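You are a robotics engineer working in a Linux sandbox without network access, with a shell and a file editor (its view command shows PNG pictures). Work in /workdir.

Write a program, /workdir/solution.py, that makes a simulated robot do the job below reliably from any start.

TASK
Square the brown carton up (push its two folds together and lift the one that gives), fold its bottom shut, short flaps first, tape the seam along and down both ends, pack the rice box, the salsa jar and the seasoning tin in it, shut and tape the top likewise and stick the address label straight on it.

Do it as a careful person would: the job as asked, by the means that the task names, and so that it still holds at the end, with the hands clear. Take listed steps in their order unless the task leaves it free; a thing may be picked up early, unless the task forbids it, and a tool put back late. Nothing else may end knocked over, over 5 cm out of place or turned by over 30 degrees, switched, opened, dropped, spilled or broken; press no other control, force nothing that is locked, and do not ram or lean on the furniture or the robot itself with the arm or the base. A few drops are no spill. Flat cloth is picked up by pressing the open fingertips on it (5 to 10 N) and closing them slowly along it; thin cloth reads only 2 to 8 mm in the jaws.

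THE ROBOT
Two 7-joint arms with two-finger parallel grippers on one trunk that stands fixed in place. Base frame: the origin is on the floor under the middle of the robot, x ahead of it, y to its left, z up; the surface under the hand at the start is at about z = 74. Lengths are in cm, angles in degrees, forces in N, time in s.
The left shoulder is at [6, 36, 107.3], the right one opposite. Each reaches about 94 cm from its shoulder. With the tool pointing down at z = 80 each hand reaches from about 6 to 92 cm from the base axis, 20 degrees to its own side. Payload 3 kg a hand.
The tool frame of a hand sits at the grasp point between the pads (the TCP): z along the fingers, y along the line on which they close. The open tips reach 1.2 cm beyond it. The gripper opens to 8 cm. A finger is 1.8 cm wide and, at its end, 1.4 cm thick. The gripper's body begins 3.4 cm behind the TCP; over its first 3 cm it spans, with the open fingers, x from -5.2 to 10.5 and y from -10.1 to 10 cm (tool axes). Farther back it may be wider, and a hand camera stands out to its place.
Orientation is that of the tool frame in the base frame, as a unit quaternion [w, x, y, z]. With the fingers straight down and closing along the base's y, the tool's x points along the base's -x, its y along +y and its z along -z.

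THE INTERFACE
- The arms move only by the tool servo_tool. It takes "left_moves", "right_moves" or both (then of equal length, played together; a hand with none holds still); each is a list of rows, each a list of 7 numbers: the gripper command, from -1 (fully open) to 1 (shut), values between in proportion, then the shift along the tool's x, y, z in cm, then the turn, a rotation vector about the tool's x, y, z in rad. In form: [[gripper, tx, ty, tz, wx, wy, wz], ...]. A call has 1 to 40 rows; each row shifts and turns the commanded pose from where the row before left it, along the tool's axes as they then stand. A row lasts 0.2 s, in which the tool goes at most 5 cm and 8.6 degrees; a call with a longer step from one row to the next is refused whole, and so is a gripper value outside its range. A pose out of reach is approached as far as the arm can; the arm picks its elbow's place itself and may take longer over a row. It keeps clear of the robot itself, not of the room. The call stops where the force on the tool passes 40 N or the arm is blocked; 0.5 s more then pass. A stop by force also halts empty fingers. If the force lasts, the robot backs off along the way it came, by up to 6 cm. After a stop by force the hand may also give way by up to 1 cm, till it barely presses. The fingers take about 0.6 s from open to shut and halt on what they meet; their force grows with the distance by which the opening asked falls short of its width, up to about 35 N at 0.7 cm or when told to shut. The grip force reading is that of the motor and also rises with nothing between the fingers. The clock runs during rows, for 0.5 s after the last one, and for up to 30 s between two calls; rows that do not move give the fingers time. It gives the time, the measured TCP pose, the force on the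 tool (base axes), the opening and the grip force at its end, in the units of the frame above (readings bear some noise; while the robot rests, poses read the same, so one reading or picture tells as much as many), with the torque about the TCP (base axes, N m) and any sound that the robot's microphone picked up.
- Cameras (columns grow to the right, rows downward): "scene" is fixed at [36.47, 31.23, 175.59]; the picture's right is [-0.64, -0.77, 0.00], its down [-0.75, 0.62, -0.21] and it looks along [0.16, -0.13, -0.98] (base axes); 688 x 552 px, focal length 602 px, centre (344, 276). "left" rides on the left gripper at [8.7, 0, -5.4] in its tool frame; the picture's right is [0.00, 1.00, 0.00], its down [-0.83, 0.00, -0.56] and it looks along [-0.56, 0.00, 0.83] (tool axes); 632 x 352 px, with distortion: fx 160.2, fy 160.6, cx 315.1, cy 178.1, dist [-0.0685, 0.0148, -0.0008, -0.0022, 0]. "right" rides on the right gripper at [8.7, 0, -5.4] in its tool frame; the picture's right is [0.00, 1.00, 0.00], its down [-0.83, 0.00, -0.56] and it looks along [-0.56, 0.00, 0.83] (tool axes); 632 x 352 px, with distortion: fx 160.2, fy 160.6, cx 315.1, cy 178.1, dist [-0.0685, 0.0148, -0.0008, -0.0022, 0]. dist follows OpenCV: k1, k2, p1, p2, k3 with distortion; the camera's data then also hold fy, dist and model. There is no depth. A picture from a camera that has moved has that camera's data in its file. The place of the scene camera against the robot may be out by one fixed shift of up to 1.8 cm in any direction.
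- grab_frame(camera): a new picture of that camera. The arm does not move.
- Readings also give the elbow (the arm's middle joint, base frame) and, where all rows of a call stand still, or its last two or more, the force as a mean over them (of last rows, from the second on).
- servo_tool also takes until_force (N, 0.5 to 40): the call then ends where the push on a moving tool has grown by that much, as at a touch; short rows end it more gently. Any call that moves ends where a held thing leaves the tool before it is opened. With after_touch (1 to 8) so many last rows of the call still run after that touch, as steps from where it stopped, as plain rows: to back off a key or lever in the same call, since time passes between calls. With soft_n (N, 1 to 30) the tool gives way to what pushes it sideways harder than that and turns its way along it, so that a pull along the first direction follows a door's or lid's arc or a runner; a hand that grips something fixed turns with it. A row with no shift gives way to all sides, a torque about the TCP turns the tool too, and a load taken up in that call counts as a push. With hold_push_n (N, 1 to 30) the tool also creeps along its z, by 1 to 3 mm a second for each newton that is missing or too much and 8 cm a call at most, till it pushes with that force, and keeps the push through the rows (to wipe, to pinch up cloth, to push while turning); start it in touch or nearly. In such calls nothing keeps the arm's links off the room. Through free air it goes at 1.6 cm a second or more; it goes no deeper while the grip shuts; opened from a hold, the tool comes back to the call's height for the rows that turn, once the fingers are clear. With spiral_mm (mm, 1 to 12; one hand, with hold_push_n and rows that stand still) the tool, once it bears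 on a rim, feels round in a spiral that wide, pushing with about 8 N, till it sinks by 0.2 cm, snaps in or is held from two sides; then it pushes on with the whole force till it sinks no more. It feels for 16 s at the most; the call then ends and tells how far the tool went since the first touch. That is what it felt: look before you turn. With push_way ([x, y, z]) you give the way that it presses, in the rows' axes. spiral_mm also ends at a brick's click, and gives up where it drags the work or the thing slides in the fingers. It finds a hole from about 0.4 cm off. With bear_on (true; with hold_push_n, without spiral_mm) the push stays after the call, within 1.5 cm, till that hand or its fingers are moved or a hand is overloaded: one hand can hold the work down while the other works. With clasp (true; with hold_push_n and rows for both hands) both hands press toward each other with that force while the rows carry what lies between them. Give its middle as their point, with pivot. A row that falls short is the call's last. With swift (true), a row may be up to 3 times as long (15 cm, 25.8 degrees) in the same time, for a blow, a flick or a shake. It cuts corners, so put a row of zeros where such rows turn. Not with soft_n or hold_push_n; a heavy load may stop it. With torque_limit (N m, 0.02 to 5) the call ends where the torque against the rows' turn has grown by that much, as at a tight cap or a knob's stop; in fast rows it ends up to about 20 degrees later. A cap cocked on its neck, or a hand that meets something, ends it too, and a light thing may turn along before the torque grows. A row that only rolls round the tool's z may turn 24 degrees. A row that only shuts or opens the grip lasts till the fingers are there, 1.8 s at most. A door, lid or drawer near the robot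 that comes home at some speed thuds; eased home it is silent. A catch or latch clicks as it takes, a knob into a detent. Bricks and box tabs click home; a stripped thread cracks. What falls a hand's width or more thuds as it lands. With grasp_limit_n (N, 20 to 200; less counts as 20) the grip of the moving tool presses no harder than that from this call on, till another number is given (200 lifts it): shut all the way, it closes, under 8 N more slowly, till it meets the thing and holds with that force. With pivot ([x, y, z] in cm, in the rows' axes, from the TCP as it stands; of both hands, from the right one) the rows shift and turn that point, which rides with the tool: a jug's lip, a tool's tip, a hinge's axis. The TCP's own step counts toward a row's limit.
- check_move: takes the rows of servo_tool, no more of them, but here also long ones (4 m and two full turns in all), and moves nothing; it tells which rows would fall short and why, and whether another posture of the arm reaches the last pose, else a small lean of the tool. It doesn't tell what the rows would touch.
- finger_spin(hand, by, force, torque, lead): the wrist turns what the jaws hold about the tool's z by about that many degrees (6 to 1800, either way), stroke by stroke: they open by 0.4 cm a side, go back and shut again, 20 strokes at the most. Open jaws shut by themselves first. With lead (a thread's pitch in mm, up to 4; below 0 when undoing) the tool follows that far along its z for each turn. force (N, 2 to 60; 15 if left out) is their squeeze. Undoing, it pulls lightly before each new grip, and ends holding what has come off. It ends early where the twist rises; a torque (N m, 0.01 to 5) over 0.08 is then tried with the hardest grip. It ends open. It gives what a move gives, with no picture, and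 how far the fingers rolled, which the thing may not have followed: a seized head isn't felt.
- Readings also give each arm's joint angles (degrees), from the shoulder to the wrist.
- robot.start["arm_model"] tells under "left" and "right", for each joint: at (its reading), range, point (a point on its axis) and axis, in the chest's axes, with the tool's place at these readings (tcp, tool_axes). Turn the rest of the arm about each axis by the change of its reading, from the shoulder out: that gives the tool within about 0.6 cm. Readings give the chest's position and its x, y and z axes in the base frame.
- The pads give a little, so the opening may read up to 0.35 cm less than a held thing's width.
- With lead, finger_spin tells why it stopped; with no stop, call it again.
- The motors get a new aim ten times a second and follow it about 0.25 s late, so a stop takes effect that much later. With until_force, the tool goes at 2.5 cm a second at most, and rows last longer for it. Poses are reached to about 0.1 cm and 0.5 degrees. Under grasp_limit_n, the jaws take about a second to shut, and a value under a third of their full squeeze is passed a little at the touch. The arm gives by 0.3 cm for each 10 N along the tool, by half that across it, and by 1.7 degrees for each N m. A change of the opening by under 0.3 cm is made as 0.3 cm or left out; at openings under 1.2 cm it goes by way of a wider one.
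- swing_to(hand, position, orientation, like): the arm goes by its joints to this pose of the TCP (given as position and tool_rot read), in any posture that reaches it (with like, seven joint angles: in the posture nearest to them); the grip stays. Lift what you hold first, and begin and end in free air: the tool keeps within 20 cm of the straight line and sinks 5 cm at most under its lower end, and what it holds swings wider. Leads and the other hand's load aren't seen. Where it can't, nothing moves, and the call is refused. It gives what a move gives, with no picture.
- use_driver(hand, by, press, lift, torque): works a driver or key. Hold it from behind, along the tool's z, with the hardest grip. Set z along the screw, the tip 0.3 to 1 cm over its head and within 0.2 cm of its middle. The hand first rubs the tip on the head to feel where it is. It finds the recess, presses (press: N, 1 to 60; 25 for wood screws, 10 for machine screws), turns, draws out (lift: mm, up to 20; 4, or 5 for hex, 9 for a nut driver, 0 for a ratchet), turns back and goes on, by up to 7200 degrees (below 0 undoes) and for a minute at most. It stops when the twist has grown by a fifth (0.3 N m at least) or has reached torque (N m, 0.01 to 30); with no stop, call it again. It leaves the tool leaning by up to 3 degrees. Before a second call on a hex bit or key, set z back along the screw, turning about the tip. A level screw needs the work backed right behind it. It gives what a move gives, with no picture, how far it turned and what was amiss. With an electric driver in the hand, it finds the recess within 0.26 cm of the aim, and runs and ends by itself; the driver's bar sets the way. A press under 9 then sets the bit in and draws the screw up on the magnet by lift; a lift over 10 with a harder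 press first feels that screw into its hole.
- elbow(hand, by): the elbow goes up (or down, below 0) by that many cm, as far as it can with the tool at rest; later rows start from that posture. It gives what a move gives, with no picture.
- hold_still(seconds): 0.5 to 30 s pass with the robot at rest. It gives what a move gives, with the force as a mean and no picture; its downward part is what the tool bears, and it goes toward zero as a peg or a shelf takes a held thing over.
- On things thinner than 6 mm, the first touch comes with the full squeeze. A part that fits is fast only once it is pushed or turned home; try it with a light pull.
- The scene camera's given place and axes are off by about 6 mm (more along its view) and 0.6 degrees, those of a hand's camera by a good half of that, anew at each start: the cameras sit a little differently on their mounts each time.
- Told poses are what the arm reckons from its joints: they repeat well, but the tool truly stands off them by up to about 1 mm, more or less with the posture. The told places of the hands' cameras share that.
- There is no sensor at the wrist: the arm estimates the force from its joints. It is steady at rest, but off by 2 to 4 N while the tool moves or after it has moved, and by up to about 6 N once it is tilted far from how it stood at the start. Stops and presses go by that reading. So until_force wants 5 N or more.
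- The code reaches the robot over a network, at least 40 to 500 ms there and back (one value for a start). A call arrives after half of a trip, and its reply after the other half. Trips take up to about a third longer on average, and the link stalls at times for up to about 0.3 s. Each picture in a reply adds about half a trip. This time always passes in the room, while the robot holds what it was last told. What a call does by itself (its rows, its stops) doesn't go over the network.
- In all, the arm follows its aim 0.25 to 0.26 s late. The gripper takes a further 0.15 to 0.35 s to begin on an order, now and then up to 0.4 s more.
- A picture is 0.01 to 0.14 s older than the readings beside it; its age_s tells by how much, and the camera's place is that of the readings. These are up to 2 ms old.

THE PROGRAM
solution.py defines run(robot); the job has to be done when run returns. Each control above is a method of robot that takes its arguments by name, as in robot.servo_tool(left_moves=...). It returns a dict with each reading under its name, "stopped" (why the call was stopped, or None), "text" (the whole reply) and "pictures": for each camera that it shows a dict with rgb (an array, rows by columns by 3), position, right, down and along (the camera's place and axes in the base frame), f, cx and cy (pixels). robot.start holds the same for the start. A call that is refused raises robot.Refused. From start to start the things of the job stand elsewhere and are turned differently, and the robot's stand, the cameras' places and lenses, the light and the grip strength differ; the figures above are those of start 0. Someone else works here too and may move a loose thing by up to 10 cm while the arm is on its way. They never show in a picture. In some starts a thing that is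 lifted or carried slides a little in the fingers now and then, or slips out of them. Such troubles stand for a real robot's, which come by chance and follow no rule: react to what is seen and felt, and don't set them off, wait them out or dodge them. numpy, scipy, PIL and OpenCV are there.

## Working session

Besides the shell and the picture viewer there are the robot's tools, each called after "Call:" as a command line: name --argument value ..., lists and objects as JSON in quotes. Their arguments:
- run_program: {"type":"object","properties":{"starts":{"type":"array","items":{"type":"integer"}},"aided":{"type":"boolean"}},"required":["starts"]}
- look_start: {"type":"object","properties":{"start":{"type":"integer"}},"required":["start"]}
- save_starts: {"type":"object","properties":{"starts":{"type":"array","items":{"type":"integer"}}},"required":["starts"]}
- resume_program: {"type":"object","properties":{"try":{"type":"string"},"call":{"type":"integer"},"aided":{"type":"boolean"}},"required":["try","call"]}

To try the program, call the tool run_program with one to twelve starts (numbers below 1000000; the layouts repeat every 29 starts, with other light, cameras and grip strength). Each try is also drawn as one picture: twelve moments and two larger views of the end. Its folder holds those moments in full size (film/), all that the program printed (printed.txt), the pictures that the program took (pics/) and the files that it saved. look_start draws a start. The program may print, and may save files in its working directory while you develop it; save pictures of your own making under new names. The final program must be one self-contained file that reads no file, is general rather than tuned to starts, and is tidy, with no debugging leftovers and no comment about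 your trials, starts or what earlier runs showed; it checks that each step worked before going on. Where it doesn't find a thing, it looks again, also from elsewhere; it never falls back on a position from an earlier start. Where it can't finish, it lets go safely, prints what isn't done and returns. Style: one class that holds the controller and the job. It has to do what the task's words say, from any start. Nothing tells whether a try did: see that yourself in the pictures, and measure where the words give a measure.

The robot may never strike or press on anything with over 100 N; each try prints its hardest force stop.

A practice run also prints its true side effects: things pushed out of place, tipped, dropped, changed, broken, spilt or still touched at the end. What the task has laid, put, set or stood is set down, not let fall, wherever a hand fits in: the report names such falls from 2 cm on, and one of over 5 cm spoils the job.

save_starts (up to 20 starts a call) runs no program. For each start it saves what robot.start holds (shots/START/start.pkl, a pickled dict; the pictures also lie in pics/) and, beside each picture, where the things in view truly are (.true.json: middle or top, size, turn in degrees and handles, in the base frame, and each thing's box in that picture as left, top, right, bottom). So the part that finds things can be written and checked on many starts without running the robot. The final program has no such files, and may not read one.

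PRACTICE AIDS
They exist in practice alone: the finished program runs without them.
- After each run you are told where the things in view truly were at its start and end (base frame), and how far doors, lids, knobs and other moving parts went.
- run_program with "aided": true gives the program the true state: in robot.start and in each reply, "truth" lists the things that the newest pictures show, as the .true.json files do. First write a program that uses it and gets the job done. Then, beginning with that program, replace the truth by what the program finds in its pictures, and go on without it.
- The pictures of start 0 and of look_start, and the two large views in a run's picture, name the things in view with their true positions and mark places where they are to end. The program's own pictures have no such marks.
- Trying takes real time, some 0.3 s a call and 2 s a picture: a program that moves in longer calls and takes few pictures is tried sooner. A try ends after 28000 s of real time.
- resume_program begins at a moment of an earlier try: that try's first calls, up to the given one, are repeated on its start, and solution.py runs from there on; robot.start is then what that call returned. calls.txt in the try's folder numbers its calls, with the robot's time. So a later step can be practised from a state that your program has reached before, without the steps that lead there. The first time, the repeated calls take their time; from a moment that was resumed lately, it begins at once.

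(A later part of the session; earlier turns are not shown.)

Call:
run_program --starts '[58,59,61,67,70,72,73,74,75,76,77,78]' --aided true

```text
start 58: the program ran to its end; ended at 1042 s after 530 calls; force stops 0; side effects: none; picture: runs/088_start58/film.png
truly, at the start (base frame, cm): rice box middle [39.5, 56.7, 77.6], turned 18.0 degrees; brown carton inside top [42.0, 24.0, 82.3], turned -90.0 degrees; salsa jar middle [36.0, -9.8, 77.5], turned -90.0 degrees; seasoning tin middle [43.1, 47.5, 77.7], turned 86.0 degrees; address label middle [57.0, 53.0, 81.5], turned -90.0 degrees; label feeder middle [59.6, 53.0, 77.7], turned -90.0 degrees; brown carton back bottom flap middle [37.4, 8.0, 75.1], turned to 0.0 degrees (shut 90.0, open 0.0); brown carton back wall middle [46.5, 8.0, 75.1], turned to 178.0 degrees (shut 90.0, open 0.0); brown carton left bottom flap middle [37.7, 27.5, 74.8], turned to 0.0 degrees (shut 90.0, open 0.0); brown carton left wall middle [46.5, 27.5, 74.8], turned to 2.0 degrees (shut 90.0, open 0.0); brown carton left top flap middle [55.2, 27.5, 74.8], turned to 0.0 degrees (shut 90.0, open 0.0); brown carton back top flap middle [55.6, 8.0, 75.1], turned to 0.0 degrees (shut 90.0, open 0.0); brown carton front bottom flap middle [37.4, 24.0, 74.2], turned to 0.0 degrees (shut 90.0, open 0.0); brown carton front top flap middle [55.6, 24.0, 74.2], turned to 0.0 degrees (shut 90.0, open 0.0); red tape gun middle [50.4, -18.1, 76.9], turned 10.0 degrees
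truly, at the end (base frame, cm): brown carton middle [47.3, 25.6, 79.2], turned 16.0 degrees; address label middle [49.5, 21.5, 84.5], turned -72.0 degrees; brown carton front top flap middle [48.5, 21.7, 84.3], turned to 90.1 degrees (shut 90.0, open 0.0); brown carton back top flap middle [51.4, 14.0, 84.3], turned to 89.9 degrees (shut 90.0, open 0.0); brown carton left top flap middle [42.6, 15.8, 83.9], turned to 89.8 degrees (shut 90.0, open 0.0); brown carton right top flap middle [57.3, 19.8, 83.9], turned to 89.8 degrees (shut 90.0, open 0.0); brown carton back wall middle [52.5, 10.1, 79.2], turned to 92.3 degrees (shut 90.0, open 0.0); red tape gun middle [50.2, -17.9, 76.9], turned 11.0 degrees; brown carton left wall middle [38.7, 14.5, 79.2], turned to 87.7 degrees (shut 90.0, open 0.0); brown carton right wall middle [61.1, 21.1, 79.2], turned to 87.7 degrees (shut 90.0, open 0.0); label feeder middle [59.6, 53.0, 77.7], turned -90.0 degrees
truly, parts that move: brown carton back bottom flap turns from 90 (shut) to 0 (open) degrees: 0 at the start, 0 to 90.3 on the way, 90 at the end; brown carton back wall turns from 90 (shut) to 0 (open) degrees: 178 at the start, 45 to 178 on the way, 92.3 at the end; brown carton left bottom flap turns from 90 (shut) to 0 (open) degrees: 0 at the start, 0 to 161.8 on the way, 89.7 at the end; brown carton left wall turns from 90 (shut) to 0 (open) degrees: 2 at the start, 2 to 135 on the way, 87.7 at the end; brown carton left top flap turns from 90 (shut) to 0 (open) degrees: 0 at the start, -83.4 to 93.7 on the way, 89.8 at the end; brown carton back top flap turns from 90 (shut) to 0 (open) degrees: 0 at the start, -42.3 to 90.3 on the way, 89.9 at the end; brown carton front bottom flap turns from 90 (shut) to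 0 (open) degrees: 0 at the start, 0 to 90.4 on the way, 90 at the end; brown carton front top flap turns from 90 (shut) to 0 (open) degrees: 0 at the start, -42.4 to 90.3 on the way, 90.1 at the end
all done

start 59: the program ran to its end; ended at 1093 s after 526 calls; force stops 0; side effects: none; picture: runs/088_start59/film.png
truly, at the start (base frame, cm): brown carton middle [42.4, 21.8, 74.2], turned -10.0 degrees; rice box middle [46.9, 48.3, 77.6], turned 131.0 degrees; brown carton inside top [41.6, 17.4, 82.3], turned -10.0 degrees; salsa jar middle [30.0, 1.6, 77.5], turned -140.0 degrees; seasoning tin middle [38.2, 55.1, 77.7], turned -91.0 degrees; address label middle [61.8, 52.5, 81.5], turned -94.0 degrees; brown carton back bottom flap middle [56.5, 10.0, 75.1], turned to 0.0 degrees (shut 90.0, open 0.0); brown carton back wall middle [58.1, 19.0, 75.1], turned to 178.0 degrees (shut 90.0, open 0.0); brown carton left top flap middle [40.4, 31.0, 74.8], turned to 0.0 degrees (shut 90.0, open 0.0); brown carton front top flap middle [44.0, 30.7, 74.2], turned to 0.0 degrees (shut 90.0, open 0.0); leaflet middle [83.3, 19.6, 87.3], turned -93.0 degrees; red tape gun middle [54.2, -11.0, 76.9], turned 21.0 degrees; label feeder middle [64.4, 52.3, 77.7], turned -94.0 degrees; brown carton back top flap middle [59.7, 27.9, 75.1], turned to 0.0 degrees (shut 90.0, open 0.0); brown carton front bottom flap middle [40.8, 12.8, 74.2], turned to 0.0 degrees (shut 90.0, open 0.0); brown carton left wall middle [38.9, 22.4, 74.8], turned to 2.0 degrees (shut 90.0, open 0.0)
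truly, at the end (base frame, cm): brown carton middle [52.1, 22.2, 79.2], turned 9.0 degrees; address label middle [53.9, 18.0, 84.5], turned -80.0 degrees; brown carton front top flap middle [52.7, 18.2, 84.3], turned to 90.1 degrees (shut 90.0, open 0.0); brown carton back top flap middle [54.7, 10.2, 84.3], turned to 89.9 degrees (shut 90.0, open 0.0); brown carton left top flap middle [46.1, 13.1, 83.9], turned to 89.8 degrees (shut 90.0, open 0.0); brown carton back wall middle [55.3, 6.2, 79.2], turned to 92.3 degrees (shut 90.0, open 0.0); red tape gun middle [54.4, -10.7, 76.9], turned 22.0 degrees; brown carton right top flap middle [61.2, 15.3, 83.9], turned to 89.8 degrees (shut 90.0, open 0.0); brown carton left wall middle [42.2, 12.3, 79.2], turned to 87.7 degrees (shut 90.0, open 0.0); label feeder middle [64.4, 52.3, 77.7], turned -94.0 degrees
truly, parts that move: brown carton back bottom flap turns from 90 (shut) to 0 (open) degrees: 0 at the start, 0 to 90.3 on the way, 90 at the end; brown carton back wall turns from 90 (shut) to 0 (open) degrees: 178 at the start, 45 to 178 on the way, 92.3 at the end; brown carton left top flap turns from 90 (shut) to 0 (open) degrees: 0 at the start, -83.3 to 91 on the way, 89.8 at the end; brown carton front top flap turns from 90 (shut) to 0 (open) degrees: 0 at the start, -43.3 to 90.3 on the way, 90.1 at the end; brown carton back top flap turns from 90 (shut) to 0 (open) degrees: 0 at the start, -42.3 to 90.3 on the way, 89.9 at the end; brown carton front bottom flap turns from 90 (shut) to 0 (open) degrees: 0 at the start, 0 to 90.3 on the way, 90 at the end; brown carton left wall turns from 90 (shut) to 0 (open) degrees: 2 at the start, 2 to 135 on the way, 87.7 at the end; brown carton left bottom flap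 turns from 90 (shut) to 0 (open) degrees: 0 at the start, 0 to 163 on the way, 89.7 at the end
all done

start 61: the program ran to its end; ended at 908 s after 475 calls; force stops 0; side effects: none; picture: runs/088_start61/film.png
truly, at the start (base frame, cm): rice box middle [68.6, 59.7, 77.6], turned 41.0 degrees; brown carton inside top [67.0, 24.0, 82.3], turned -90.0 degrees; salsa jar middle [61.0, -9.8, 77.5], turned -90.0 degrees; seasoning tin middle [59.7, 42.1, 77.7], turned -154.0 degrees; address label middle [82.0, 53.0, 81.5], turned -90.0 degrees; brown carton right bottom flap middle [62.8, 4.5, 74.5], turned to -0.0 degrees (shut 90.0, open 0.0); brown carton back bottom flap middle [62.4, 8.0, 75.1], turned to 0.0 degrees (shut 90.0, open 0.0); brown carton left bottom flap middle [62.8, 27.5, 74.8], turned to 0.0 degrees (shut 90.0, open 0.0); brown carton back wall middle [71.5, 8.0, 75.1], turned to 178.0 degrees (shut 90.0, open 0.0)
truly, at the end (base frame, cm): brown carton middle [58.8, 21.9, 79.2], turned 13.0 degrees; address label middle [59.9, 18.2, 84.5], turned -77.0 degrees; brown carton front top flap middle [59.7, 17.9, 84.3], turned to 90.0 degrees (shut 90.0, open 0.0); brown carton left top flap middle [53.5, 12.4, 83.9], turned to 89.7 degrees (shut 90.0, open 0.0); brown carton right top flap middle [68.4, 15.5, 83.9], turned to 89.7 degrees (shut 90.0, open 0.0); brown carton back top flap middle [62.2, 10.0, 84.3], turned to 89.6 degrees (shut 90.0, open 0.0); brown carton back wall middle [63.1, 6.1, 79.2], turned to 92.3 degrees (shut 90.0, open 0.0); brown carton left wall middle [49.5, 11.4, 79.2], turned to 87.7 degrees (shut 90.0, open 0.0); brown carton right wall middle [72.3, 16.6, 79.2], turned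 to 87.7 degrees (shut 90.0, open 0.0); red tape gun middle [75.4, -18.3, 76.9], turned 10.0 degrees
truly, parts that move: brown carton right bottom flap turns from 90 (shut) to 0 (open) degrees: -0 at the start, -0 to 160.2 on the way, 89.7 at the end; brown carton back bottom flap turns from 90 (shut) to 0 (open) degrees: 0 at the start, 0 to 90.3 on the way, 90 at the end; brown carton left bottom flap turns from 90 (shut) to 0 (open) degrees: 0 at the start, 0 to 163.7 on the way, 89.7 at the end; brown carton back wall turns from 90 (shut) to 0 (open) degrees: 178 at the start, 45 to 178 on the way, 92.3 at the end; brown carton front bottom flap turns from 90 (shut) to 0 (open) degrees: 0 at the start, 0 to 90.3 on the way, 90 at the end; brown carton left wall turns from 90 (shut) to 0 (open) degrees: 2 at the start, 2 to 135 on the way, 87.7 at the end; brown carton left top flap turns from 90 (shut) to 0 (open) degrees: 0 at the start, -83.2 to 92.4 on the way, 89.7 at the end; brown carton front top flap turns from 90 (shut) to 0 (open) degrees: 0 at the start, -42.5 to 90 on the way, 90 at the end
all done

start 67: the program ran to its end; ended at 1030 s after 524 calls; force stops 0; side effects: none; picture: runs/088_start67/film.png
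truly, at the start (base frame, cm): brown carton middle [46.9, 19.7, 74.2], turned -96.0 degrees; rice box middle [46.5, 50.6, 77.6], turned -14.0 degrees; brown carton inside top [42.5, 20.1, 82.3], turned -96.0 degrees; salsa jar middle [36.3, -13.8, 77.5], turned -67.0 degrees; seasoning tin middle [50.5, 38.5, 77.7], turned 91.0 degrees; address label middle [63.8, 37.6, 81.5], turned -102.0 degrees; brown carton back wall middle [45.2, 3.8, 75.1], turned to 178.0 degrees (shut 90.0, open 0.0); brown carton back top flap middle [54.2, 2.8, 75.1], turned to 0.0 degrees (shut 90.0, open 0.0); brown carton back bottom flap middle [36.1, 4.8, 75.1], turned to 0.0 degrees (shut 90.0, open 0.0); brown carton front top flap middle [56.0, 18.7, 74.2], turned to 0.0 degrees (shut 90.0, open 0.0); brown carton left bottom flap middle [38.6, 24.1, 74.8], turned to 0.0 degrees (shut 90.0, open 0.0); brown carton left wall middle [47.3, 23.2, 74.8], turned to 2.0 degrees (shut 90.0, open 0.0); brown carton left top flap middle [56.0, 22.2, 74.8], turned to 0.0 degrees (shut 90.0, open 0.0); label feeder middle [66.4, 37.1, 77.7], turned -102.0 degrees; brown carton front bottom flap middle [37.8, 20.7, 74.2], turned to 0.0 degrees (shut 90.0, open 0.0); red tape gun middle [58.0, -19.3, 76.9], turned 15.0 degrees
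truly, at the end (base frame, cm): brown carton middle [51.9, 19.7, 79.2], turned 11.0 degrees; address label middle [53.3, 15.8, 84.5], turned -79.0 degrees; brown carton front top flap middle [52.6, 15.7, 84.3], turned to 90.1 degrees (shut 90.0, open 0.0); brown carton back top flap middle [54.8, 7.7, 84.3], turned to 89.9 degrees (shut 90.0, open 0.0); brown carton left top flap middle [46.2, 10.4, 83.9], turned to 89.8 degrees (shut 90.0, open 0.0); brown carton back wall middle [55.6, 3.8, 79.2], turned to 92.3 degrees (shut 90.0, open 0.0); brown carton right top flap middle [61.2, 13.0, 83.9], turned to 89.8 degrees (shut 90.0, open 0.0); red tape gun middle [58.0, -19.1, 76.9], turned 17.0 degrees; brown carton left wall middle [42.2, 9.5, 79.2], turned to 87.7 degrees (shut 90.0, open 0.0); label feeder middle [66.4, 37.1, 77.7], turned -102.0 degrees; brown carton right wall middle [65.2, 13.9, 79.2], turned to 87.7 degrees (shut 90.0, open 0.0)
truly, parts that move: brown carton back wall turns from 90 (shut) to 0 (open) degrees: 178 at the start, 45 to 178 on the way, 92.3 at the end; brown carton back top flap turns from 90 (shut) to 0 (open) degrees: 0 at the start, -42.4 to 90.3 on the way, 89.9 at the end; brown carton back bottom flap turns from 90 (shut) to 0 (open) degrees: 0 at the start, 0 to 90.3 on the way, 90 at the end; brown carton front top flap turns from 90 (shut) to 0 (open) degrees: 0 at the start, -42.9 to 90.3 on the way, 90.1 at the end; brown carton left bottom flap turns from 90 (shut) to 0 (open) degrees: 0 at the start, 0 to 163.3 on the way, 89.7 at the end; brown carton left wall turns from 90 (shut) to 0 (open) degrees: 2 at the start, 2 to 135 on the way, 87.7 at the end; brown carton left top flap turns from 90 (shut) to 0 (open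) degrees: 0 at the start, -83.1 to 98.1 on the way, 89.8 at the end; brown carton front bottom flap turns from 90 (shut) to 0 (open) degrees: 0 at the start, 0 to 90.3 on the way, 90 at the end
all done

start 70: the program ran to its end; ended at 620 s after 270 calls; force stops 0; side effects: none; picture: runs/088_start70/film.png
truly, at the start (base frame, cm): rice box middle [62.1, 49.7, 77.6], turned -79.0 degrees; brown carton inside top [56.7, 18.3, 82.3], turned 6.0 degrees; salsa jar middle [44.8, -1.5, 77.5], turned -58.0 degrees; seasoning tin middle [46.1, 49.0, 77.7], turned 99.0 degrees; address label middle [75.8, 44.9, 81.5], turned -81.0 degrees; brown carton left bottom flap middle [53.6, 13.7, 74.8], turned to 0.0 degrees (shut 90.0, open 0.0); brown carton front bottom flap middle [57.1, 13.7, 74.2], turned to 0.0 degrees (shut 90.0, open 0.0); red tape gun middle [68.3, -14.5, 76.9], turned 6.0 degrees; brown carton back bottom flap middle [73.0, 15.4, 75.1], turned to 0.0 degrees (shut 90.0, open 0.0); brown carton left wall middle [52.7, 22.4, 74.8], turned to 2.0 degrees (shut 90.0, open 0.0); brown carton left top flap middle [51.8, 31.1, 74.8], turned to 0.0 degrees (shut 90.0, open 0.0); brown carton back wall middle [72.1, 24.5, 75.1], turned to 178.0 degrees (shut 90.0, open 0.0); brown carton front top flap middle [55.2, 31.9, 74.2], turned to 0.0 degrees (shut 90.0, open 0.0)
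truly, at the end (base frame, cm): rice box middle [62.1, 49.7, 77.6], turned -79.0 degrees; brown carton inside top [56.7, 18.3, 82.3], turned 6.0 degrees; salsa jar middle [44.8, -1.5, 77.5], turned -58.0 degrees; seasoning tin middle [46.1, 49.0, 77.7], turned 99.0 degrees; address label middle [75.8, 44.9, 81.5], turned -81.0 degrees; brown carton front top flap middle [55.2, 31.9, 74.2], turned to 0.0 degrees (shut 90.0, open 0.0); brown carton left top flap middle [51.8, 31.1, 74.8], turned to 0.0 degrees (shut 90.0, open 0.0); brown carton back top flap middle [71.1, 33.5, 75.1], turned to 0.0 degrees (shut 90.0, open 0.0); label feeder middle [78.4, 45.3, 77.7], turned -81.0 degrees; red tape gun middle [68.3, -14.5, 76.9], turned 6.0 degrees; brown carton left wall middle [52.7, 22.4, 74.8], turned to 2.0 degrees (shut 90.0, open 0.0); brown carton back wall middle [72.1, 24.5, 75.1], turned to 178.0 degrees (shut 90.0, open 0.0); brown carton left bottom flap middle [53.6, 13.7, 74.8], turned to 0.0 degrees (shut 90.0, open 0.0)
truly, parts that move: brown carton left bottom flap turns from 90 (shut) to 0 (open) degrees: 0 at the start, 0 to 0 on the way, 0 at the end; brown carton front bottom flap turns from 90 (shut) to 0 (open) degrees: 0 at the start, 0 to 0 on the way, 0 at the end; brown carton back bottom flap turns from 90 (shut) to 0 (open) degrees: 0 at the start, 0 to 0 on the way, 0 at the end; brown carton left wall turns from 90 (shut) to 0 (open) degrees: 2 at the start, 2 to 2 on the way, 2 at the end; brown carton left top flap turns from 90 (shut) to 0 (open) degrees: 0 at the start, 0 to 0 on the way, 0 at the end; brown carton back wall turns from 90 (shut) to 0 (open) degrees: 178 at the start, 178 to 178 on the way, 178 at the end; brown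 carton front top flap turns from 90 (shut) to 0 (open) degrees: 0 at the start, 0 to 0 on the way, 0 at the end; brown carton back top flap turns from 90 (shut) to 0 (open) degrees: 0 at the start, 0 to 0 on the way, 0 at the end
FAILED 0 find the things not found: label, rice, tin
0@37:not found: label, rice, tin | 0@39:notdone | 0@77:not found: label, rice, tin | 0@79:notdone | 0@118:not found: label, rice, tin | 0@120:notdone | 0@159:not found: label, rice, tin | 0@161:notdone

start 72: the program ran to its end; ended at 745 s after 428 calls; force stops 0; side effects: none; picture: runs/088_start72/film.png
truly, at the start (base frame, cm): rice box middle [54.0, 36.1, 77.6], turned -1.0 degrees; brown carton inside top [41.0, 18.6, 82.3], turned -96.0 degrees; salsa jar middle [31.2, -13.9, 77.5], turned -68.0 degrees; seasoning tin middle [41.7, 38.9, 77.7], turned 170.0 degrees; address label middle [51.0, 50.2, 81.5], turned -72.0 degrees; brown carton back wall middle [43.8, 2.2, 75.1], turned to 178.0 degrees (shut 90.0, open 0.0); brown carton back bottom flap middle [34.7, 3.1, 75.1], turned to 0.0 degrees (shut 90.0, open 0.0); brown carton back top flap middle [52.9, 1.3, 75.1], turned to 0.0 degrees (shut 90.0, open 0.0); label feeder middle [53.5, 51.0, 77.7], turned -72.0 degrees; brown carton front bottom flap middle [36.3, 19.0, 74.2], turned to 0.0 degrees (shut 90.0, open 0.0); brown carton left bottom flap middle [37.0, 22.5, 74.8], turned to 0.0 degrees (shut 90.0, open 0.0); brown carton left wall middle [45.7, 21.6, 74.8], turned to 2.0 degrees (shut 90.0, open 0.0); brown carton front top flap middle [54.5, 17.2, 74.2], turned to 0.0 degrees (shut 90.0, open 0.0); brown carton left top flap middle [54.5, 20.7, 74.8], turned to 0.0 degrees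 (shut 90.0, open 0.0); leaflet middle [73.9, 15.1, 87.3], turned -91.0 degrees
truly, at the end (base frame, cm): brown carton middle [48.4, 13.8, 87.1], turned 162.0 degrees; rice box middle [54.0, 36.1, 77.6], turned -1.0 degrees; brown carton inside top [45.9, 6.0, 91.6], turned 162.0 degrees; salsa jar middle [31.2, -13.9, 77.5], turned -68.0 degrees; seasoning tin middle [35.7, 48.0, 77.7], turned 170.0 degrees; address label middle [51.0, 50.2, 81.5], turned -72.0 degrees; brown carton front bottom flap middle [47.5, 11.1, 95.1], turned to 45.5 degrees (shut 90.0, open 0.0); brown carton back bottom flap middle [44.2, 1.0, 95.1], turned to 45.4 degrees (shut 90.0, open 0.0); brown carton right bottom flap middle [38.6, 8.4, 92.0], turned to 87.0 degrees (shut 90.0, open 0.0); brown carton left bottom flap middle [53.1, 3.7, 92.0], turned to 87.0 degrees (shut 90.0, open 0.0); brown carton back wall middle [43.3, -1.7, 87.1], turned to 90.4 degrees (shut 90.0, open 0.0); brown carton right wall middle [34.7, 9.6, 87.1], turned to 89.6 degrees (shut 90.0, open 0.0); brown carton back top flap middle [43.3, -1.6, 78.0], turned to 1.4 degrees (shut 90.0, open 0.0); brown carton front top flap middle [48.4, 13.8, 78.0], turned to -0.0 degrees (shut 90.0, open 0.0); brown carton right top flap middle [34.7, 9.6, 78.4], turned to 0.1 degrees (shut 90.0, open 0.0); red tape gun middle [53.1, -25.1, 76.9], turned -12.0 degrees
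truly, parts that move: brown carton back wall turns from 90 (shut) to 0 (open) degrees: 178 at the start, 45 to 178 on the way, 90.4 at the end; brown carton back bottom flap turns from 90 (shut) to 0 (open) degrees: 0 at the start, 0 to 90.3 on the way, 45.4 at the end; brown carton back top flap turns from 90 (shut) to 0 (open) degrees: 0 at the start, -0.4 to 1.4 on the way, 1.4 at the end; brown carton front bottom flap turns from 90 (shut) to 0 (open) degrees: 0 at the start, 0 to 90.3 on the way, 45.5 at the end; brown carton left bottom flap turns from 90 (shut) to 0 (open) degrees: 0 at the start, 0 to 163.4 on the way, 87 at the end; brown carton left wall turns from 90 (shut) to 0 (open) degrees: 2 at the start, 2 to 135 on the way, 89.6 at the end; brown carton front top flap turns from 90 (shut) to 0 (open) degrees: 0 at the start, 0 to 0.8 on the way, -0 at the end; brown carton left top flap turns from 90 (shut) to 0 (open) degrees: 0 at the start, 0 to 0 on the way, 0 at the end
FAILED 4 tape its bottom it found no way there; nothing moved
4@121:it is out of reach | 4@138:notdone | 4@156:it is out of reach | 4@174:notdone | 4@215:it found no way there; nothing moved | 4@234:notdone | 4@281:it found no way there; nothing moved | 4@299:notdone

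start 73: the program ran to its end; ended at 302 s after 147 calls; force stops 1, the hardest at 43 N; side effects: none; picture: runs/088_start73/film.png
truly, at the start (base frame, cm): rice box middle [83.7, 5.6, 77.6], turned -152.0 degrees; brown carton inside top [61.9, -20.1, 82.3], turned -116.0 degrees; salsa jar middle [34.0, -43.3, 77.5], turned -112.0 degrees; seasoning tin middle [84.8, -29.3, 77.7], turned -70.0 degrees; address label middle [89.6, -13.5, 81.5], turned -98.0 degrees; brown carton back bottom flap middle [50.7, -32.4, 75.1], turned to 0.0 degrees (shut 90.0, open 0.0); brown carton back wall middle [58.9, -36.4, 75.1], turned to 178.0 degrees (shut 90.0, open 0.0); brown carton back top flap middle [67.1, -40.5, 75.1], turned to 0.0 degrees (shut 90.0, open 0.0); brown carton front bottom flap middle [57.7, -18.1, 74.2], turned to 0.0 degrees (shut 90.0, open 0.0); brown carton left bottom flap middle [59.6, -15.1, 74.8], turned to 0.0 degrees (shut 90.0, open 0.0); brown carton left wall middle [67.5, -18.9, 74.8], turned to 2.0 degrees (shut 90.0, open 0.0); red tape gun middle [39.0, -63.6, 76.9], turned -12.0 degrees; brown carton front top flap middle [74.1, -26.1, 74.2], turned to 0.0 degrees (shut 90.0, open 0.0); brown carton left top flap middle [75.3, -22.8, 74.8], turned to 0.0 degrees (shut 90.0, open 0.0)
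truly, at the end (base frame, cm): brown carton middle [58.1, -16.0, 87.1], turned -168.0 degrees; rice box middle [83.7, 5.6, 77.6], turned -152.0 degrees; brown carton inside top [59.8, -24.0, 91.6], turned -168.0 degrees; salsa jar middle [34.0, -43.3, 77.5], turned -112.0 degrees; seasoning tin middle [84.8, -29.3, 77.7], turned -70.0 degrees; address label middle [89.6, -13.5, 81.5], turned -98.0 degrees; brown carton back bottom flap middle [61.0, -29.1, 95.0], turned to 46.6 degrees (shut 90.0, open 0.0); brown carton right bottom flap middle [52.4, -25.6, 92.0], turned to 87.0 degrees (shut 90.0, open 0.0); brown carton back wall middle [61.7, -32.0, 87.1], turned to 89.8 degrees (shut 90.0, open 0.0); brown carton front bottom flap middle [58.7, -18.9, 95.0], turned to 46.2 degrees (shut 90.0, open 0.0); brown carton right wall middle [48.5, -26.5, 87.1], turned to 90.2 degrees (shut 90.0, open 0.0); brown carton left bottom flap middle [67.3, -22.4, 92.0], turned to 87.1 degrees (shut 90.0, open 0.0); brown carton left wall middle [71.3, -21.5, 87.1], turned to 90.2 degrees (shut 90.0, open 0.0); brown carton back top flap middle [61.7, -32.0, 78.0], turned to -0.3 degrees (shut 90.0, open 0.0); brown carton right top flap middle [48.5, -26.5, 78.4], turned to 0.1 degrees (shut 90.0, open 0.0); brown carton front top flap middle [58.1, -16.1, 78.0], turned to 1.3 degrees (shut 90.0, open 0.0)
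truly, parts that move: brown carton back bottom flap turns from 90 (shut) to 0 (open) degrees: 0 at the start, 0 to 90.3 on the way, 46.6 at the end; brown carton back wall turns from 90 (shut) to 0 (open) degrees: 178 at the start, 45 to 178 on the way, 89.8 at the end; brown carton back top flap turns from 90 (shut) to 0 (open) degrees: 0 at the start, -0.3 to 0.9 on the way, -0.3 at the end; brown carton front bottom flap turns from 90 (shut) to 0 (open) degrees: 0 at the start, 0 to 90.3 on the way, 46.2 at the end; brown carton left bottom flap turns from 90 (shut) to 0 (open) degrees: 0 at the start, 0 to 164.2 on the way, 87.1 at the end; brown carton left wall turns from 90 (shut) to 0 (open) degrees: 2 at the start, 2 to 135 on the way, 90.2 at the end; brown carton front top flap turns from 90 (shut) to 0 (open) degrees: 0 at the start, -0.3 to 1.3 on the way, 1.3 at the end; brown carton left top flap turns from 90 (shut) to 0 (open) degrees: 0 at the start, -0.1 to 0 on the way, -0.1 at the end
FAILED 4 tape its bottom there is no room for it within reach
2@54:there is no room for it within reach | 2@62:notdone | 4@94:there is no room for it within reach | 4@102:notdone | 4@102:there is no room for it within reach | 4@111:notdone | 4@111:there is no room for it within reach | 4@119:notdone

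start 74: the program ran to its end; ended at 1038 s after 563 calls; force stops 0; side effects: none; picture: runs/088_start74/film.png
truly, at the start (base frame, cm): rice box middle [40.8, 40.0, 77.6], turned 87.0 degrees; brown carton inside top [43.4, 19.0, 82.3], turned -71.0 degrees; salsa jar middle [34.3, -12.4, 77.5], turned -68.0 degrees; seasoning tin middle [51.6, 47.2, 77.7], turned 13.0 degrees; address label middle [49.3, 59.9, 81.5], turned -87.0 degrees; label feeder middle [51.9, 60.0, 77.7], turned -87.0 degrees; brown carton back wall middle [52.8, 5.3, 75.1], turned to 178.0 degrees (shut 90.0, open 0.0); brown carton back bottom flap middle [44.2, 2.4, 75.1], turned to 0.0 degrees (shut 90.0, open 0.0); brown carton back top flap middle [61.5, 8.3, 75.1], turned to 0.0 degrees (shut 90.0, open 0.0); brown carton front bottom flap middle [39.0, 17.5, 74.2], turned to 0.0 degrees (shut 90.0, open 0.0); brown carton left wall middle [46.5, 23.8, 74.8], turned to 2.0 degrees (shut 90.0, open 0.0); brown carton left bottom flap middle [38.3, 20.9, 74.8], turned to 0.0 degrees (shut 90.0, open 0.0); brown carton front top flap middle [56.3, 23.4, 74.2], turned to 0.0 degrees (shut 90.0, open 0.0); brown carton left top flap middle [54.8, 26.6, 74.8], turned to 0.0 degrees (shut 90.0, open 0.0); red tape gun middle [58.2, -17.8, 76.9], turned 32.0 degrees
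truly, at the end (base frame, cm): brown carton middle [53.8, 19.7, 79.2], turned 9.0 degrees; address label middle [55.3, 15.8, 84.5], turned -80.0 degrees; brown carton front top flap middle [54.4, 15.7, 84.3], turned to 90.0 degrees (shut 90.0, open 0.0); brown carton back top flap middle [56.3, 7.7, 84.3], turned to 89.6 degrees (shut 90.0, open 0.0); brown carton left top flap middle [47.8, 10.7, 83.9], turned to 89.7 degrees (shut 90.0, open 0.0); brown carton right top flap middle [62.9, 12.8, 83.9], turned to 89.7 degrees (shut 90.0, open 0.0); brown carton back wall middle [57.0, 3.7, 79.2], turned to 92.3 degrees (shut 90.0, open 0.0); red tape gun middle [58.2, -17.5, 76.9], turned 34.0 degrees; brown carton left wall middle [43.9, 9.9, 79.2], turned to 87.7 degrees (shut 90.0, open 0.0); label feeder middle [51.9, 60.0, 77.7], turned -87.0 degrees
truly, parts that move: brown carton back wall turns from 90 (shut) to 0 (open) degrees: 178 at the start, 45 to 178 on the way, 92.3 at the end; brown carton back bottom flap turns from 90 (shut) to 0 (open) degrees: 0 at the start, 0 to 90.3 on the way, 90 at the end; brown carton back top flap turns from 90 (shut) to 0 (open) degrees: 0 at the start, -41.9 to 90 on the way, 89.6 at the end; brown carton front bottom flap turns from 90 (shut) to 0 (open) degrees: 0 at the start, 0 to 90.3 on the way, 90 at the end; brown carton left wall turns from 90 (shut) to 0 (open) degrees: 2 at the start, 2 to 135 on the way, 87.7 at the end; brown carton left bottom flap turns from 90 (shut) to 0 (open) degrees: 0 at the start, -0.2 to 162.9 on the way, 89.7 at the end; brown carton front top flap turns from 90 (shut) to 0 (open) degrees: 0 at the start, -42.5 to 90.1 on the way, 90 at the end; brown carton left top flap turns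 from 90 (shut) to 0 (open) degrees: 0 at the start, -82.7 to 91.6 on the way, 89.7 at the end
all done
9@241:stopped (left hand): the held thing left the tool; the comma | 9@251:notdone | 13@366:stopped in row 5 (right hand): the held thing left the tool; | 13@378:notdone

start 75: the program ran to its end; ended at 914 s after 526 calls; force stops 0; side effects: none; picture: runs/088_start75/film.png
truly, at the start (base frame, cm): rice box middle [31.6, 51.9, 77.6], turned -25.0 degrees; brown carton inside top [42.9, 27.0, 82.3], turned -80.0 degrees; salsa jar middle [31.2, -6.7, 77.5], turned -119.0 degrees; seasoning tin middle [38.8, 43.9, 77.7], turned 166.0 degrees; address label middle [56.0, 51.2, 81.5], turned -83.0 degrees; brown carton back wall middle [50.0, 12.0, 75.1], turned to 178.0 degrees (shut 90.0, open 0.0); brown carton back bottom flap middle [41.0, 10.5, 75.1], turned to 0.0 degrees (shut 90.0, open 0.0); brown carton back top flap middle [59.0, 13.6, 75.1], turned to 0.0 degrees (shut 90.0, open 0.0); label feeder middle [58.5, 51.6, 77.7], turned -83.0 degrees; red tape gun middle [54.2, -16.3, 76.9], turned 22.0 degrees; brown carton left bottom flap middle [38.1, 29.8, 74.8], turned to 0.0 degrees (shut 90.0, open 0.0); brown carton left wall middle [46.7, 31.3, 74.8], turned to 2.0 degrees (shut 90.0, open 0.0); brown carton front bottom flap middle [38.3, 26.3, 74.2], turned to 0.0 degrees (shut 90.0, open 0.0); brown carton front top flap middle [56.3, 29.3, 74.2], turned to 0.0 degrees (shut 90.0, open 0.0); brown carton left top flap middle [55.4, 32.7, 74.8], turned to 0.0 degrees (shut 90.0, open 0.0); leaflet middle [79.5, 19.9, 87.3], turned -78.0 degrees
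truly, at the end (base frame, cm): brown carton middle [46.9, 25.2, 79.2], turned 17.0 degrees; address label middle [48.5, 21.2, 84.5], turned -73.0 degrees; brown carton front top flap middle [48.1, 21.3, 84.3], turned to 90.1 degrees (shut 90.0, open 0.0); brown carton back top flap middle [51.0, 13.6, 84.3], turned to 89.9 degrees (shut 90.0, open 0.0); brown carton left top flap middle [42.2, 15.4, 83.9], turned to 89.8 degrees (shut 90.0, open 0.0); brown carton right top flap middle [56.9, 19.5, 83.9], turned to 89.8 degrees (shut 90.0, open 0.0); brown carton back wall middle [52.2, 9.7, 79.2], turned to 92.3 degrees (shut 90.0, open 0.0); red tape gun middle [54.4, -16.1, 76.9], turned 22.0 degrees; brown carton left wall middle [38.4, 14.0, 79.2], turned to 87.7 degrees (shut 90.0, open 0.0); brown carton right wall middle [60.7, 20.9, 79.2], turned to 87.7 degrees (shut 90.0, open 0.0); label feeder middle [58.5, 51.6, 77.7], turned -83.0 degrees
truly, parts that move: brown carton back wall turns from 90 (shut) to 0 (open) degrees: 178 at the start, 45 to 178 on the way, 92.3 at the end; brown carton back bottom flap turns from 90 (shut) to 0 (open) degrees: 0 at the start, 0 to 90.3 on the way, 90 at the end; brown carton back top flap turns from 90 (shut) to 0 (open) degrees: 0 at the start, -41.9 to 90.3 on the way, 89.9 at the end; brown carton left bottom flap turns from 90 (shut) to 0 (open) degrees: 0 at the start, 0 to 162.3 on the way, 89.7 at the end; brown carton left wall turns from 90 (shut) to 0 (open) degrees: 2 at the start, 2 to 135 on the way, 87.7 at the end; brown carton front bottom flap turns from 90 (shut) to 0 (open) degrees: 0 at the start, 0 to 90.3 on the way, 90 at the end; brown carton front top flap turns from 90 (shut) to 0 (open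) degrees: 0 at the start, -42.1 to 90.3 on the way, 90.1 at the end; brown carton left top flap turns from 90 (shut) to 0 (open) degrees: 0 at the start, -82.9 to 96.9 on the way, 89.8 at the end
all done

start 76: the program ran to its end; ended at 952 s after 544 calls; force stops 1, the hardest at 40 N; side effects: none; picture: runs/088_start76/film.png
truly, at the start (base frame, cm): rice box middle [57.6, 43.3, 77.6], turned 153.0 degrees; brown carton inside top [55.2, 15.6, 82.3], turned -13.0 degrees; salsa jar middle [46.1, -3.2, 77.5], turned 13.0 degrees; seasoning tin middle [43.7, 33.1, 77.7], turned 95.0 degrees; address label middle [76.3, 45.0, 81.5], turned -84.0 degrees; brown carton left top flap middle [54.8, 29.3, 74.8], turned to 0.0 degrees (shut 90.0, open 0.0); brown carton left bottom flap middle [50.9, 12.2, 74.8], turned to 0.0 degrees (shut 90.0, open 0.0); brown carton front top flap middle [58.3, 28.9, 74.2], turned to 0.0 degrees (shut 90.0, open 0.0); brown carton left wall middle [52.8, 20.8, 74.8], turned to 2.0 degrees (shut 90.0, open 0.0); brown carton front bottom flap middle [54.2, 11.1, 74.2], turned to 0.0 degrees (shut 90.0, open 0.0)
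truly, at the end (base frame, cm): brown carton middle [56.2, 15.2, 79.2], turned 6.0 degrees; address label middle [57.7, 10.9, 84.5], turned -84.0 degrees; brown carton front top flap middle [56.6, 11.1, 84.3], turned to 90.1 degrees (shut 90.0, open 0.0); brown carton back top flap middle [58.1, 3.0, 84.3], turned to 89.9 degrees (shut 90.0, open 0.0); brown carton left top flap middle [49.8, 6.4, 83.9], turned to 89.8 degrees (shut 90.0, open 0.0); brown carton back wall middle [58.5, -1.1, 79.2], turned to 92.3 degrees (shut 90.0, open 0.0); brown carton right top flap middle [65.0, 7.7, 83.9], turned to 89.8 degrees (shut 90.0, open 0.0); brown carton left wall middle [45.8, 5.8, 79.2], turned to 87.7 degrees (shut 90.0, open 0.0); red tape gun middle [69.1, -24.4, 76.9], turned -3.0 degrees; brown carton right wall middle [69.0, 8.2, 79.2], turned to 87.7 degrees (shut 90.0, open 0.0)
truly, parts that move: brown carton left top flap turns from 90 (shut) to 0 (open) degrees: 0 at the start, -83.3 to 91.4 on the way, 89.8 at the end; brown carton left bottom flap turns from 90 (shut) to 0 (open) degrees: 0 at the start, 0 to 162.2 on the way, 89.7 at the end; brown carton front top flap turns from 90 (shut) to 0 (open) degrees: 0 at the start, -42.2 to 90.3 on the way, 90.1 at the end; brown carton left wall turns from 90 (shut) to 0 (open) degrees: 2 at the start, 2 to 135 on the way, 87.7 at the end; brown carton front bottom flap turns from 90 (shut) to 0 (open) degrees: 0 at the start, 0 to 90.3 on the way, 90 at the end; brown carton back wall turns from 90 (shut) to 0 (open) degrees: 178 at the start, 45 to 178 on the way, 92.3 at the end; brown carton back top flap turns from 90 (shut) to 0 (open) degrees: 0 at the start, -41.9 to 90.3 on the way, 89.9 at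 the end; brown carton back bottom flap turns from 90 (shut) to 0 (open) degrees: 0 at the start, 0 to 90.3 on the way, 90 at the end
all done

start 77: the program ran to its end; ended at 1032 s after 524 calls; force stops 0; side effects: none; picture: runs/088_start77/film.png
truly, at the start (base frame, cm): brown carton middle [57.6, 15.2, 74.2], turned -64.0 degrees; rice box middle [50.5, 52.6, 77.6], turned 3.0 degrees; brown carton inside top [53.6, 13.3, 82.3], turned -64.0 degrees; salsa jar middle [45.8, -14.1, 77.5], turned -83.0 degrees; seasoning tin middle [44.8, 38.8, 77.7], turned -62.0 degrees; address label middle [71.3, 48.9, 81.5], turned -70.0 degrees; brown carton back wall middle [64.5, 0.8, 75.1], turned to 178.0 degrees (shut 90.0, open 0.0); brown carton back bottom flap middle [56.2, -3.2, 75.1], turned to 0.0 degrees (shut 90.0, open 0.0); brown carton back top flap middle [72.7, 4.7, 75.1], turned to 0.0 degrees (shut 90.0, open 0.0); brown carton front bottom flap middle [49.3, 11.3, 74.2], turned to 0.0 degrees (shut 90.0, open 0.0); brown carton left wall middle [56.1, 18.4, 74.8], turned to 2.0 degrees (shut 90.0, open 0.0); brown carton left bottom flap middle [48.2, 14.6, 74.8], turned to 0.0 degrees (shut 90.0, open 0.0); red tape gun middle [68.9, -18.1, 76.9], turned 3.0 degrees; brown carton front top flap middle [65.8, 19.1, 74.2], turned to 0.0 degrees (shut 90.0, open 0.0); brown carton left top flap middle [63.9, 22.1, 74.8], turned to 0.0 degrees (shut 90.0, open 0.0); label feeder middle [73.8, 49.7, 77.7], turned -70.0 degrees
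truly, at the end (base frame, cm): brown carton middle [55.9, 15.4, 79.2], turned 11.0 degrees; address label middle [56.8, 11.3, 84.5], turned -79.0 degrees; brown carton front top flap middle [56.6, 11.4, 84.3], turned to 90.0 degrees (shut 90.0, open 0.0); brown carton back top flap middle [58.7, 3.4, 84.3], turned to 89.5 degrees (shut 90.0, open 0.0); brown carton left top flap middle [50.1, 6.1, 83.9], turned to 89.7 degrees (shut 90.0, open 0.0); brown carton right top flap middle [65.2, 8.6, 83.9], turned to 89.7 degrees (shut 90.0, open 0.0); brown carton back wall middle [59.5, -0.6, 79.2], turned to 92.3 degrees (shut 90.0, open 0.0); brown carton left wall middle [46.2, 5.2, 79.2], turned to 87.7 degrees (shut 90.0, open 0.0); red tape gun middle [69.3, -18.1, 76.9], turned 3.0 degrees; brown carton right wall middle [69.1, 9.5, 79.2], turned to 87.7 degrees (shut 90.0, open 0.0)
truly, parts that move: brown carton back wall turns from 90 (shut) to 0 (open) degrees: 178 at the start, 45 to 178 on the way, 92.3 at the end; brown carton back bottom flap turns from 90 (shut) to 0 (open) degrees: 0 at the start, 0 to 90.3 on the way, 90 at the end; brown carton back top flap turns from 90 (shut) to 0 (open) degrees: 0 at the start, -42.3 to 90.1 on the way, 89.5 at the end; brown carton front bottom flap turns from 90 (shut) to 0 (open) degrees: 0 at the start, 0 to 90.3 on the way, 90 at the end; brown carton left wall turns from 90 (shut) to 0 (open) degrees: 2 at the start, 2 to 135 on the way, 87.7 at the end; brown carton left bottom flap turns from 90 (shut) to 0 (open) degrees: 0 at the start, -0.1 to 161.4 on the way, 89.7 at the end; brown carton front top flap turns from 90 (shut) to 0 (open) degrees: 0 at the start, -41.8 to 90.1 on the way, 90 at the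 end; brown carton left top flap turns from 90 (shut) to 0 (open) degrees: 0 at the start, -83.3 to 94.7 on the way, 89.7 at the end
all done

start 78: the program ran to its end; ended at 980 s after 528 calls; force stops 0; side effects: none; picture: runs/088_start78/film.png
truly, at the start (base frame, cm): rice box middle [70.1, 37.9, 77.6], turned 177.0 degrees; brown carton inside top [59.0, 23.4, 82.3], turned -110.0 degrees; salsa jar middle [46.0, -14.8, 77.5], turned -90.0 degrees; seasoning tin middle [45.8, 49.0, 77.7], turned 32.0 degrees; address label middle [67.0, 48.0, 81.5], turned -90.0 degrees; brown carton back wall middle [57.6, 6.8, 75.1], turned to 178.0 degrees (shut 90.0, open 0.0); brown carton back top flap middle [66.2, 3.7, 75.1], turned to 0.0 degrees (shut 90.0, open 0.0); brown carton back bottom flap middle [49.1, 10.0, 75.1], turned to 0.0 degrees (shut 90.0, open 0.0); red tape gun middle [60.4, -23.1, 76.9], turned 10.0 degrees; brown carton left bottom flap middle [56.2, 28.2, 74.8], turned to 0.0 degrees (shut 90.0, open 0.0); brown carton front bottom flap middle [54.6, 25.0, 74.2], turned to 0.0 degrees (shut 90.0, open 0.0); brown carton front top flap middle [71.7, 18.7, 74.2], turned to 0.0 degrees (shut 90.0, open 0.0)
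truly, at the end (base frame, cm): brown carton middle [55.7, 15.9, 79.2], turned 11.0 degrees; address label middle [57.2, 11.9, 84.5], turned -78.0 degrees; brown carton front top flap middle [56.5, 11.9, 84.3], turned to 90.1 degrees (shut 90.0, open 0.0); brown carton back top flap middle [58.7, 4.0, 84.3], turned to 89.9 degrees (shut 90.0, open 0.0); brown carton left top flap middle [50.1, 6.6, 83.9], turned to 89.8 degrees (shut 90.0, open 0.0); brown carton right top flap middle [65.1, 9.3, 83.9], turned to 89.8 degrees (shut 90.0, open 0.0); brown carton back wall middle [59.5, 0.0, 79.2], turned to 92.3 degrees (shut 90.0, open 0.0); red tape gun middle [60.4, -22.9, 76.9], turned 11.0 degrees; brown carton left wall middle [46.1, 5.7, 79.2], turned to 87.7 degrees (shut 90.0, open 0.0); label feeder middle [69.8, 48.0, 77.7], turned -90.0 degrees
truly, parts that move: brown carton back wall turns from 90 (shut) to 0 (open) degrees: 178 at the start, 45 to 178 on the way, 92.3 at the end; brown carton back top flap turns from 90 (shut) to 0 (open) degrees: 0 at the start, -42.6 to 90.3 on the way, 89.9 at the end; brown carton back bottom flap turns from 90 (shut) to 0 (open) degrees: 0 at the start, 0 to 90.3 on the way, 90 at the end; brown carton left bottom flap turns from 90 (shut) to 0 (open) degrees: 0 at the start, 0 to 162.4 on the way, 89.7 at the end; brown carton front bottom flap turns from 90 (shut) to 0 (open) degrees: 0 at the start, 0 to 90.3 on the way, 90 at the end; brown carton front top flap turns from 90 (shut) to 0 (open) degrees: 0 at the start, -42.4 to 90.3 on the way, 90.1 at the end; brown carton left wall turns from 90 (shut) to 0 (open) degrees: 2 at the start, 2 to 135 on the way, 87.7 at the end; brown carton left top flap turns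 from 90 (shut) to 0 (open) degrees: 0 at the start, -83.6 to 92.9 on the way, 89.8 at the end
all done
```

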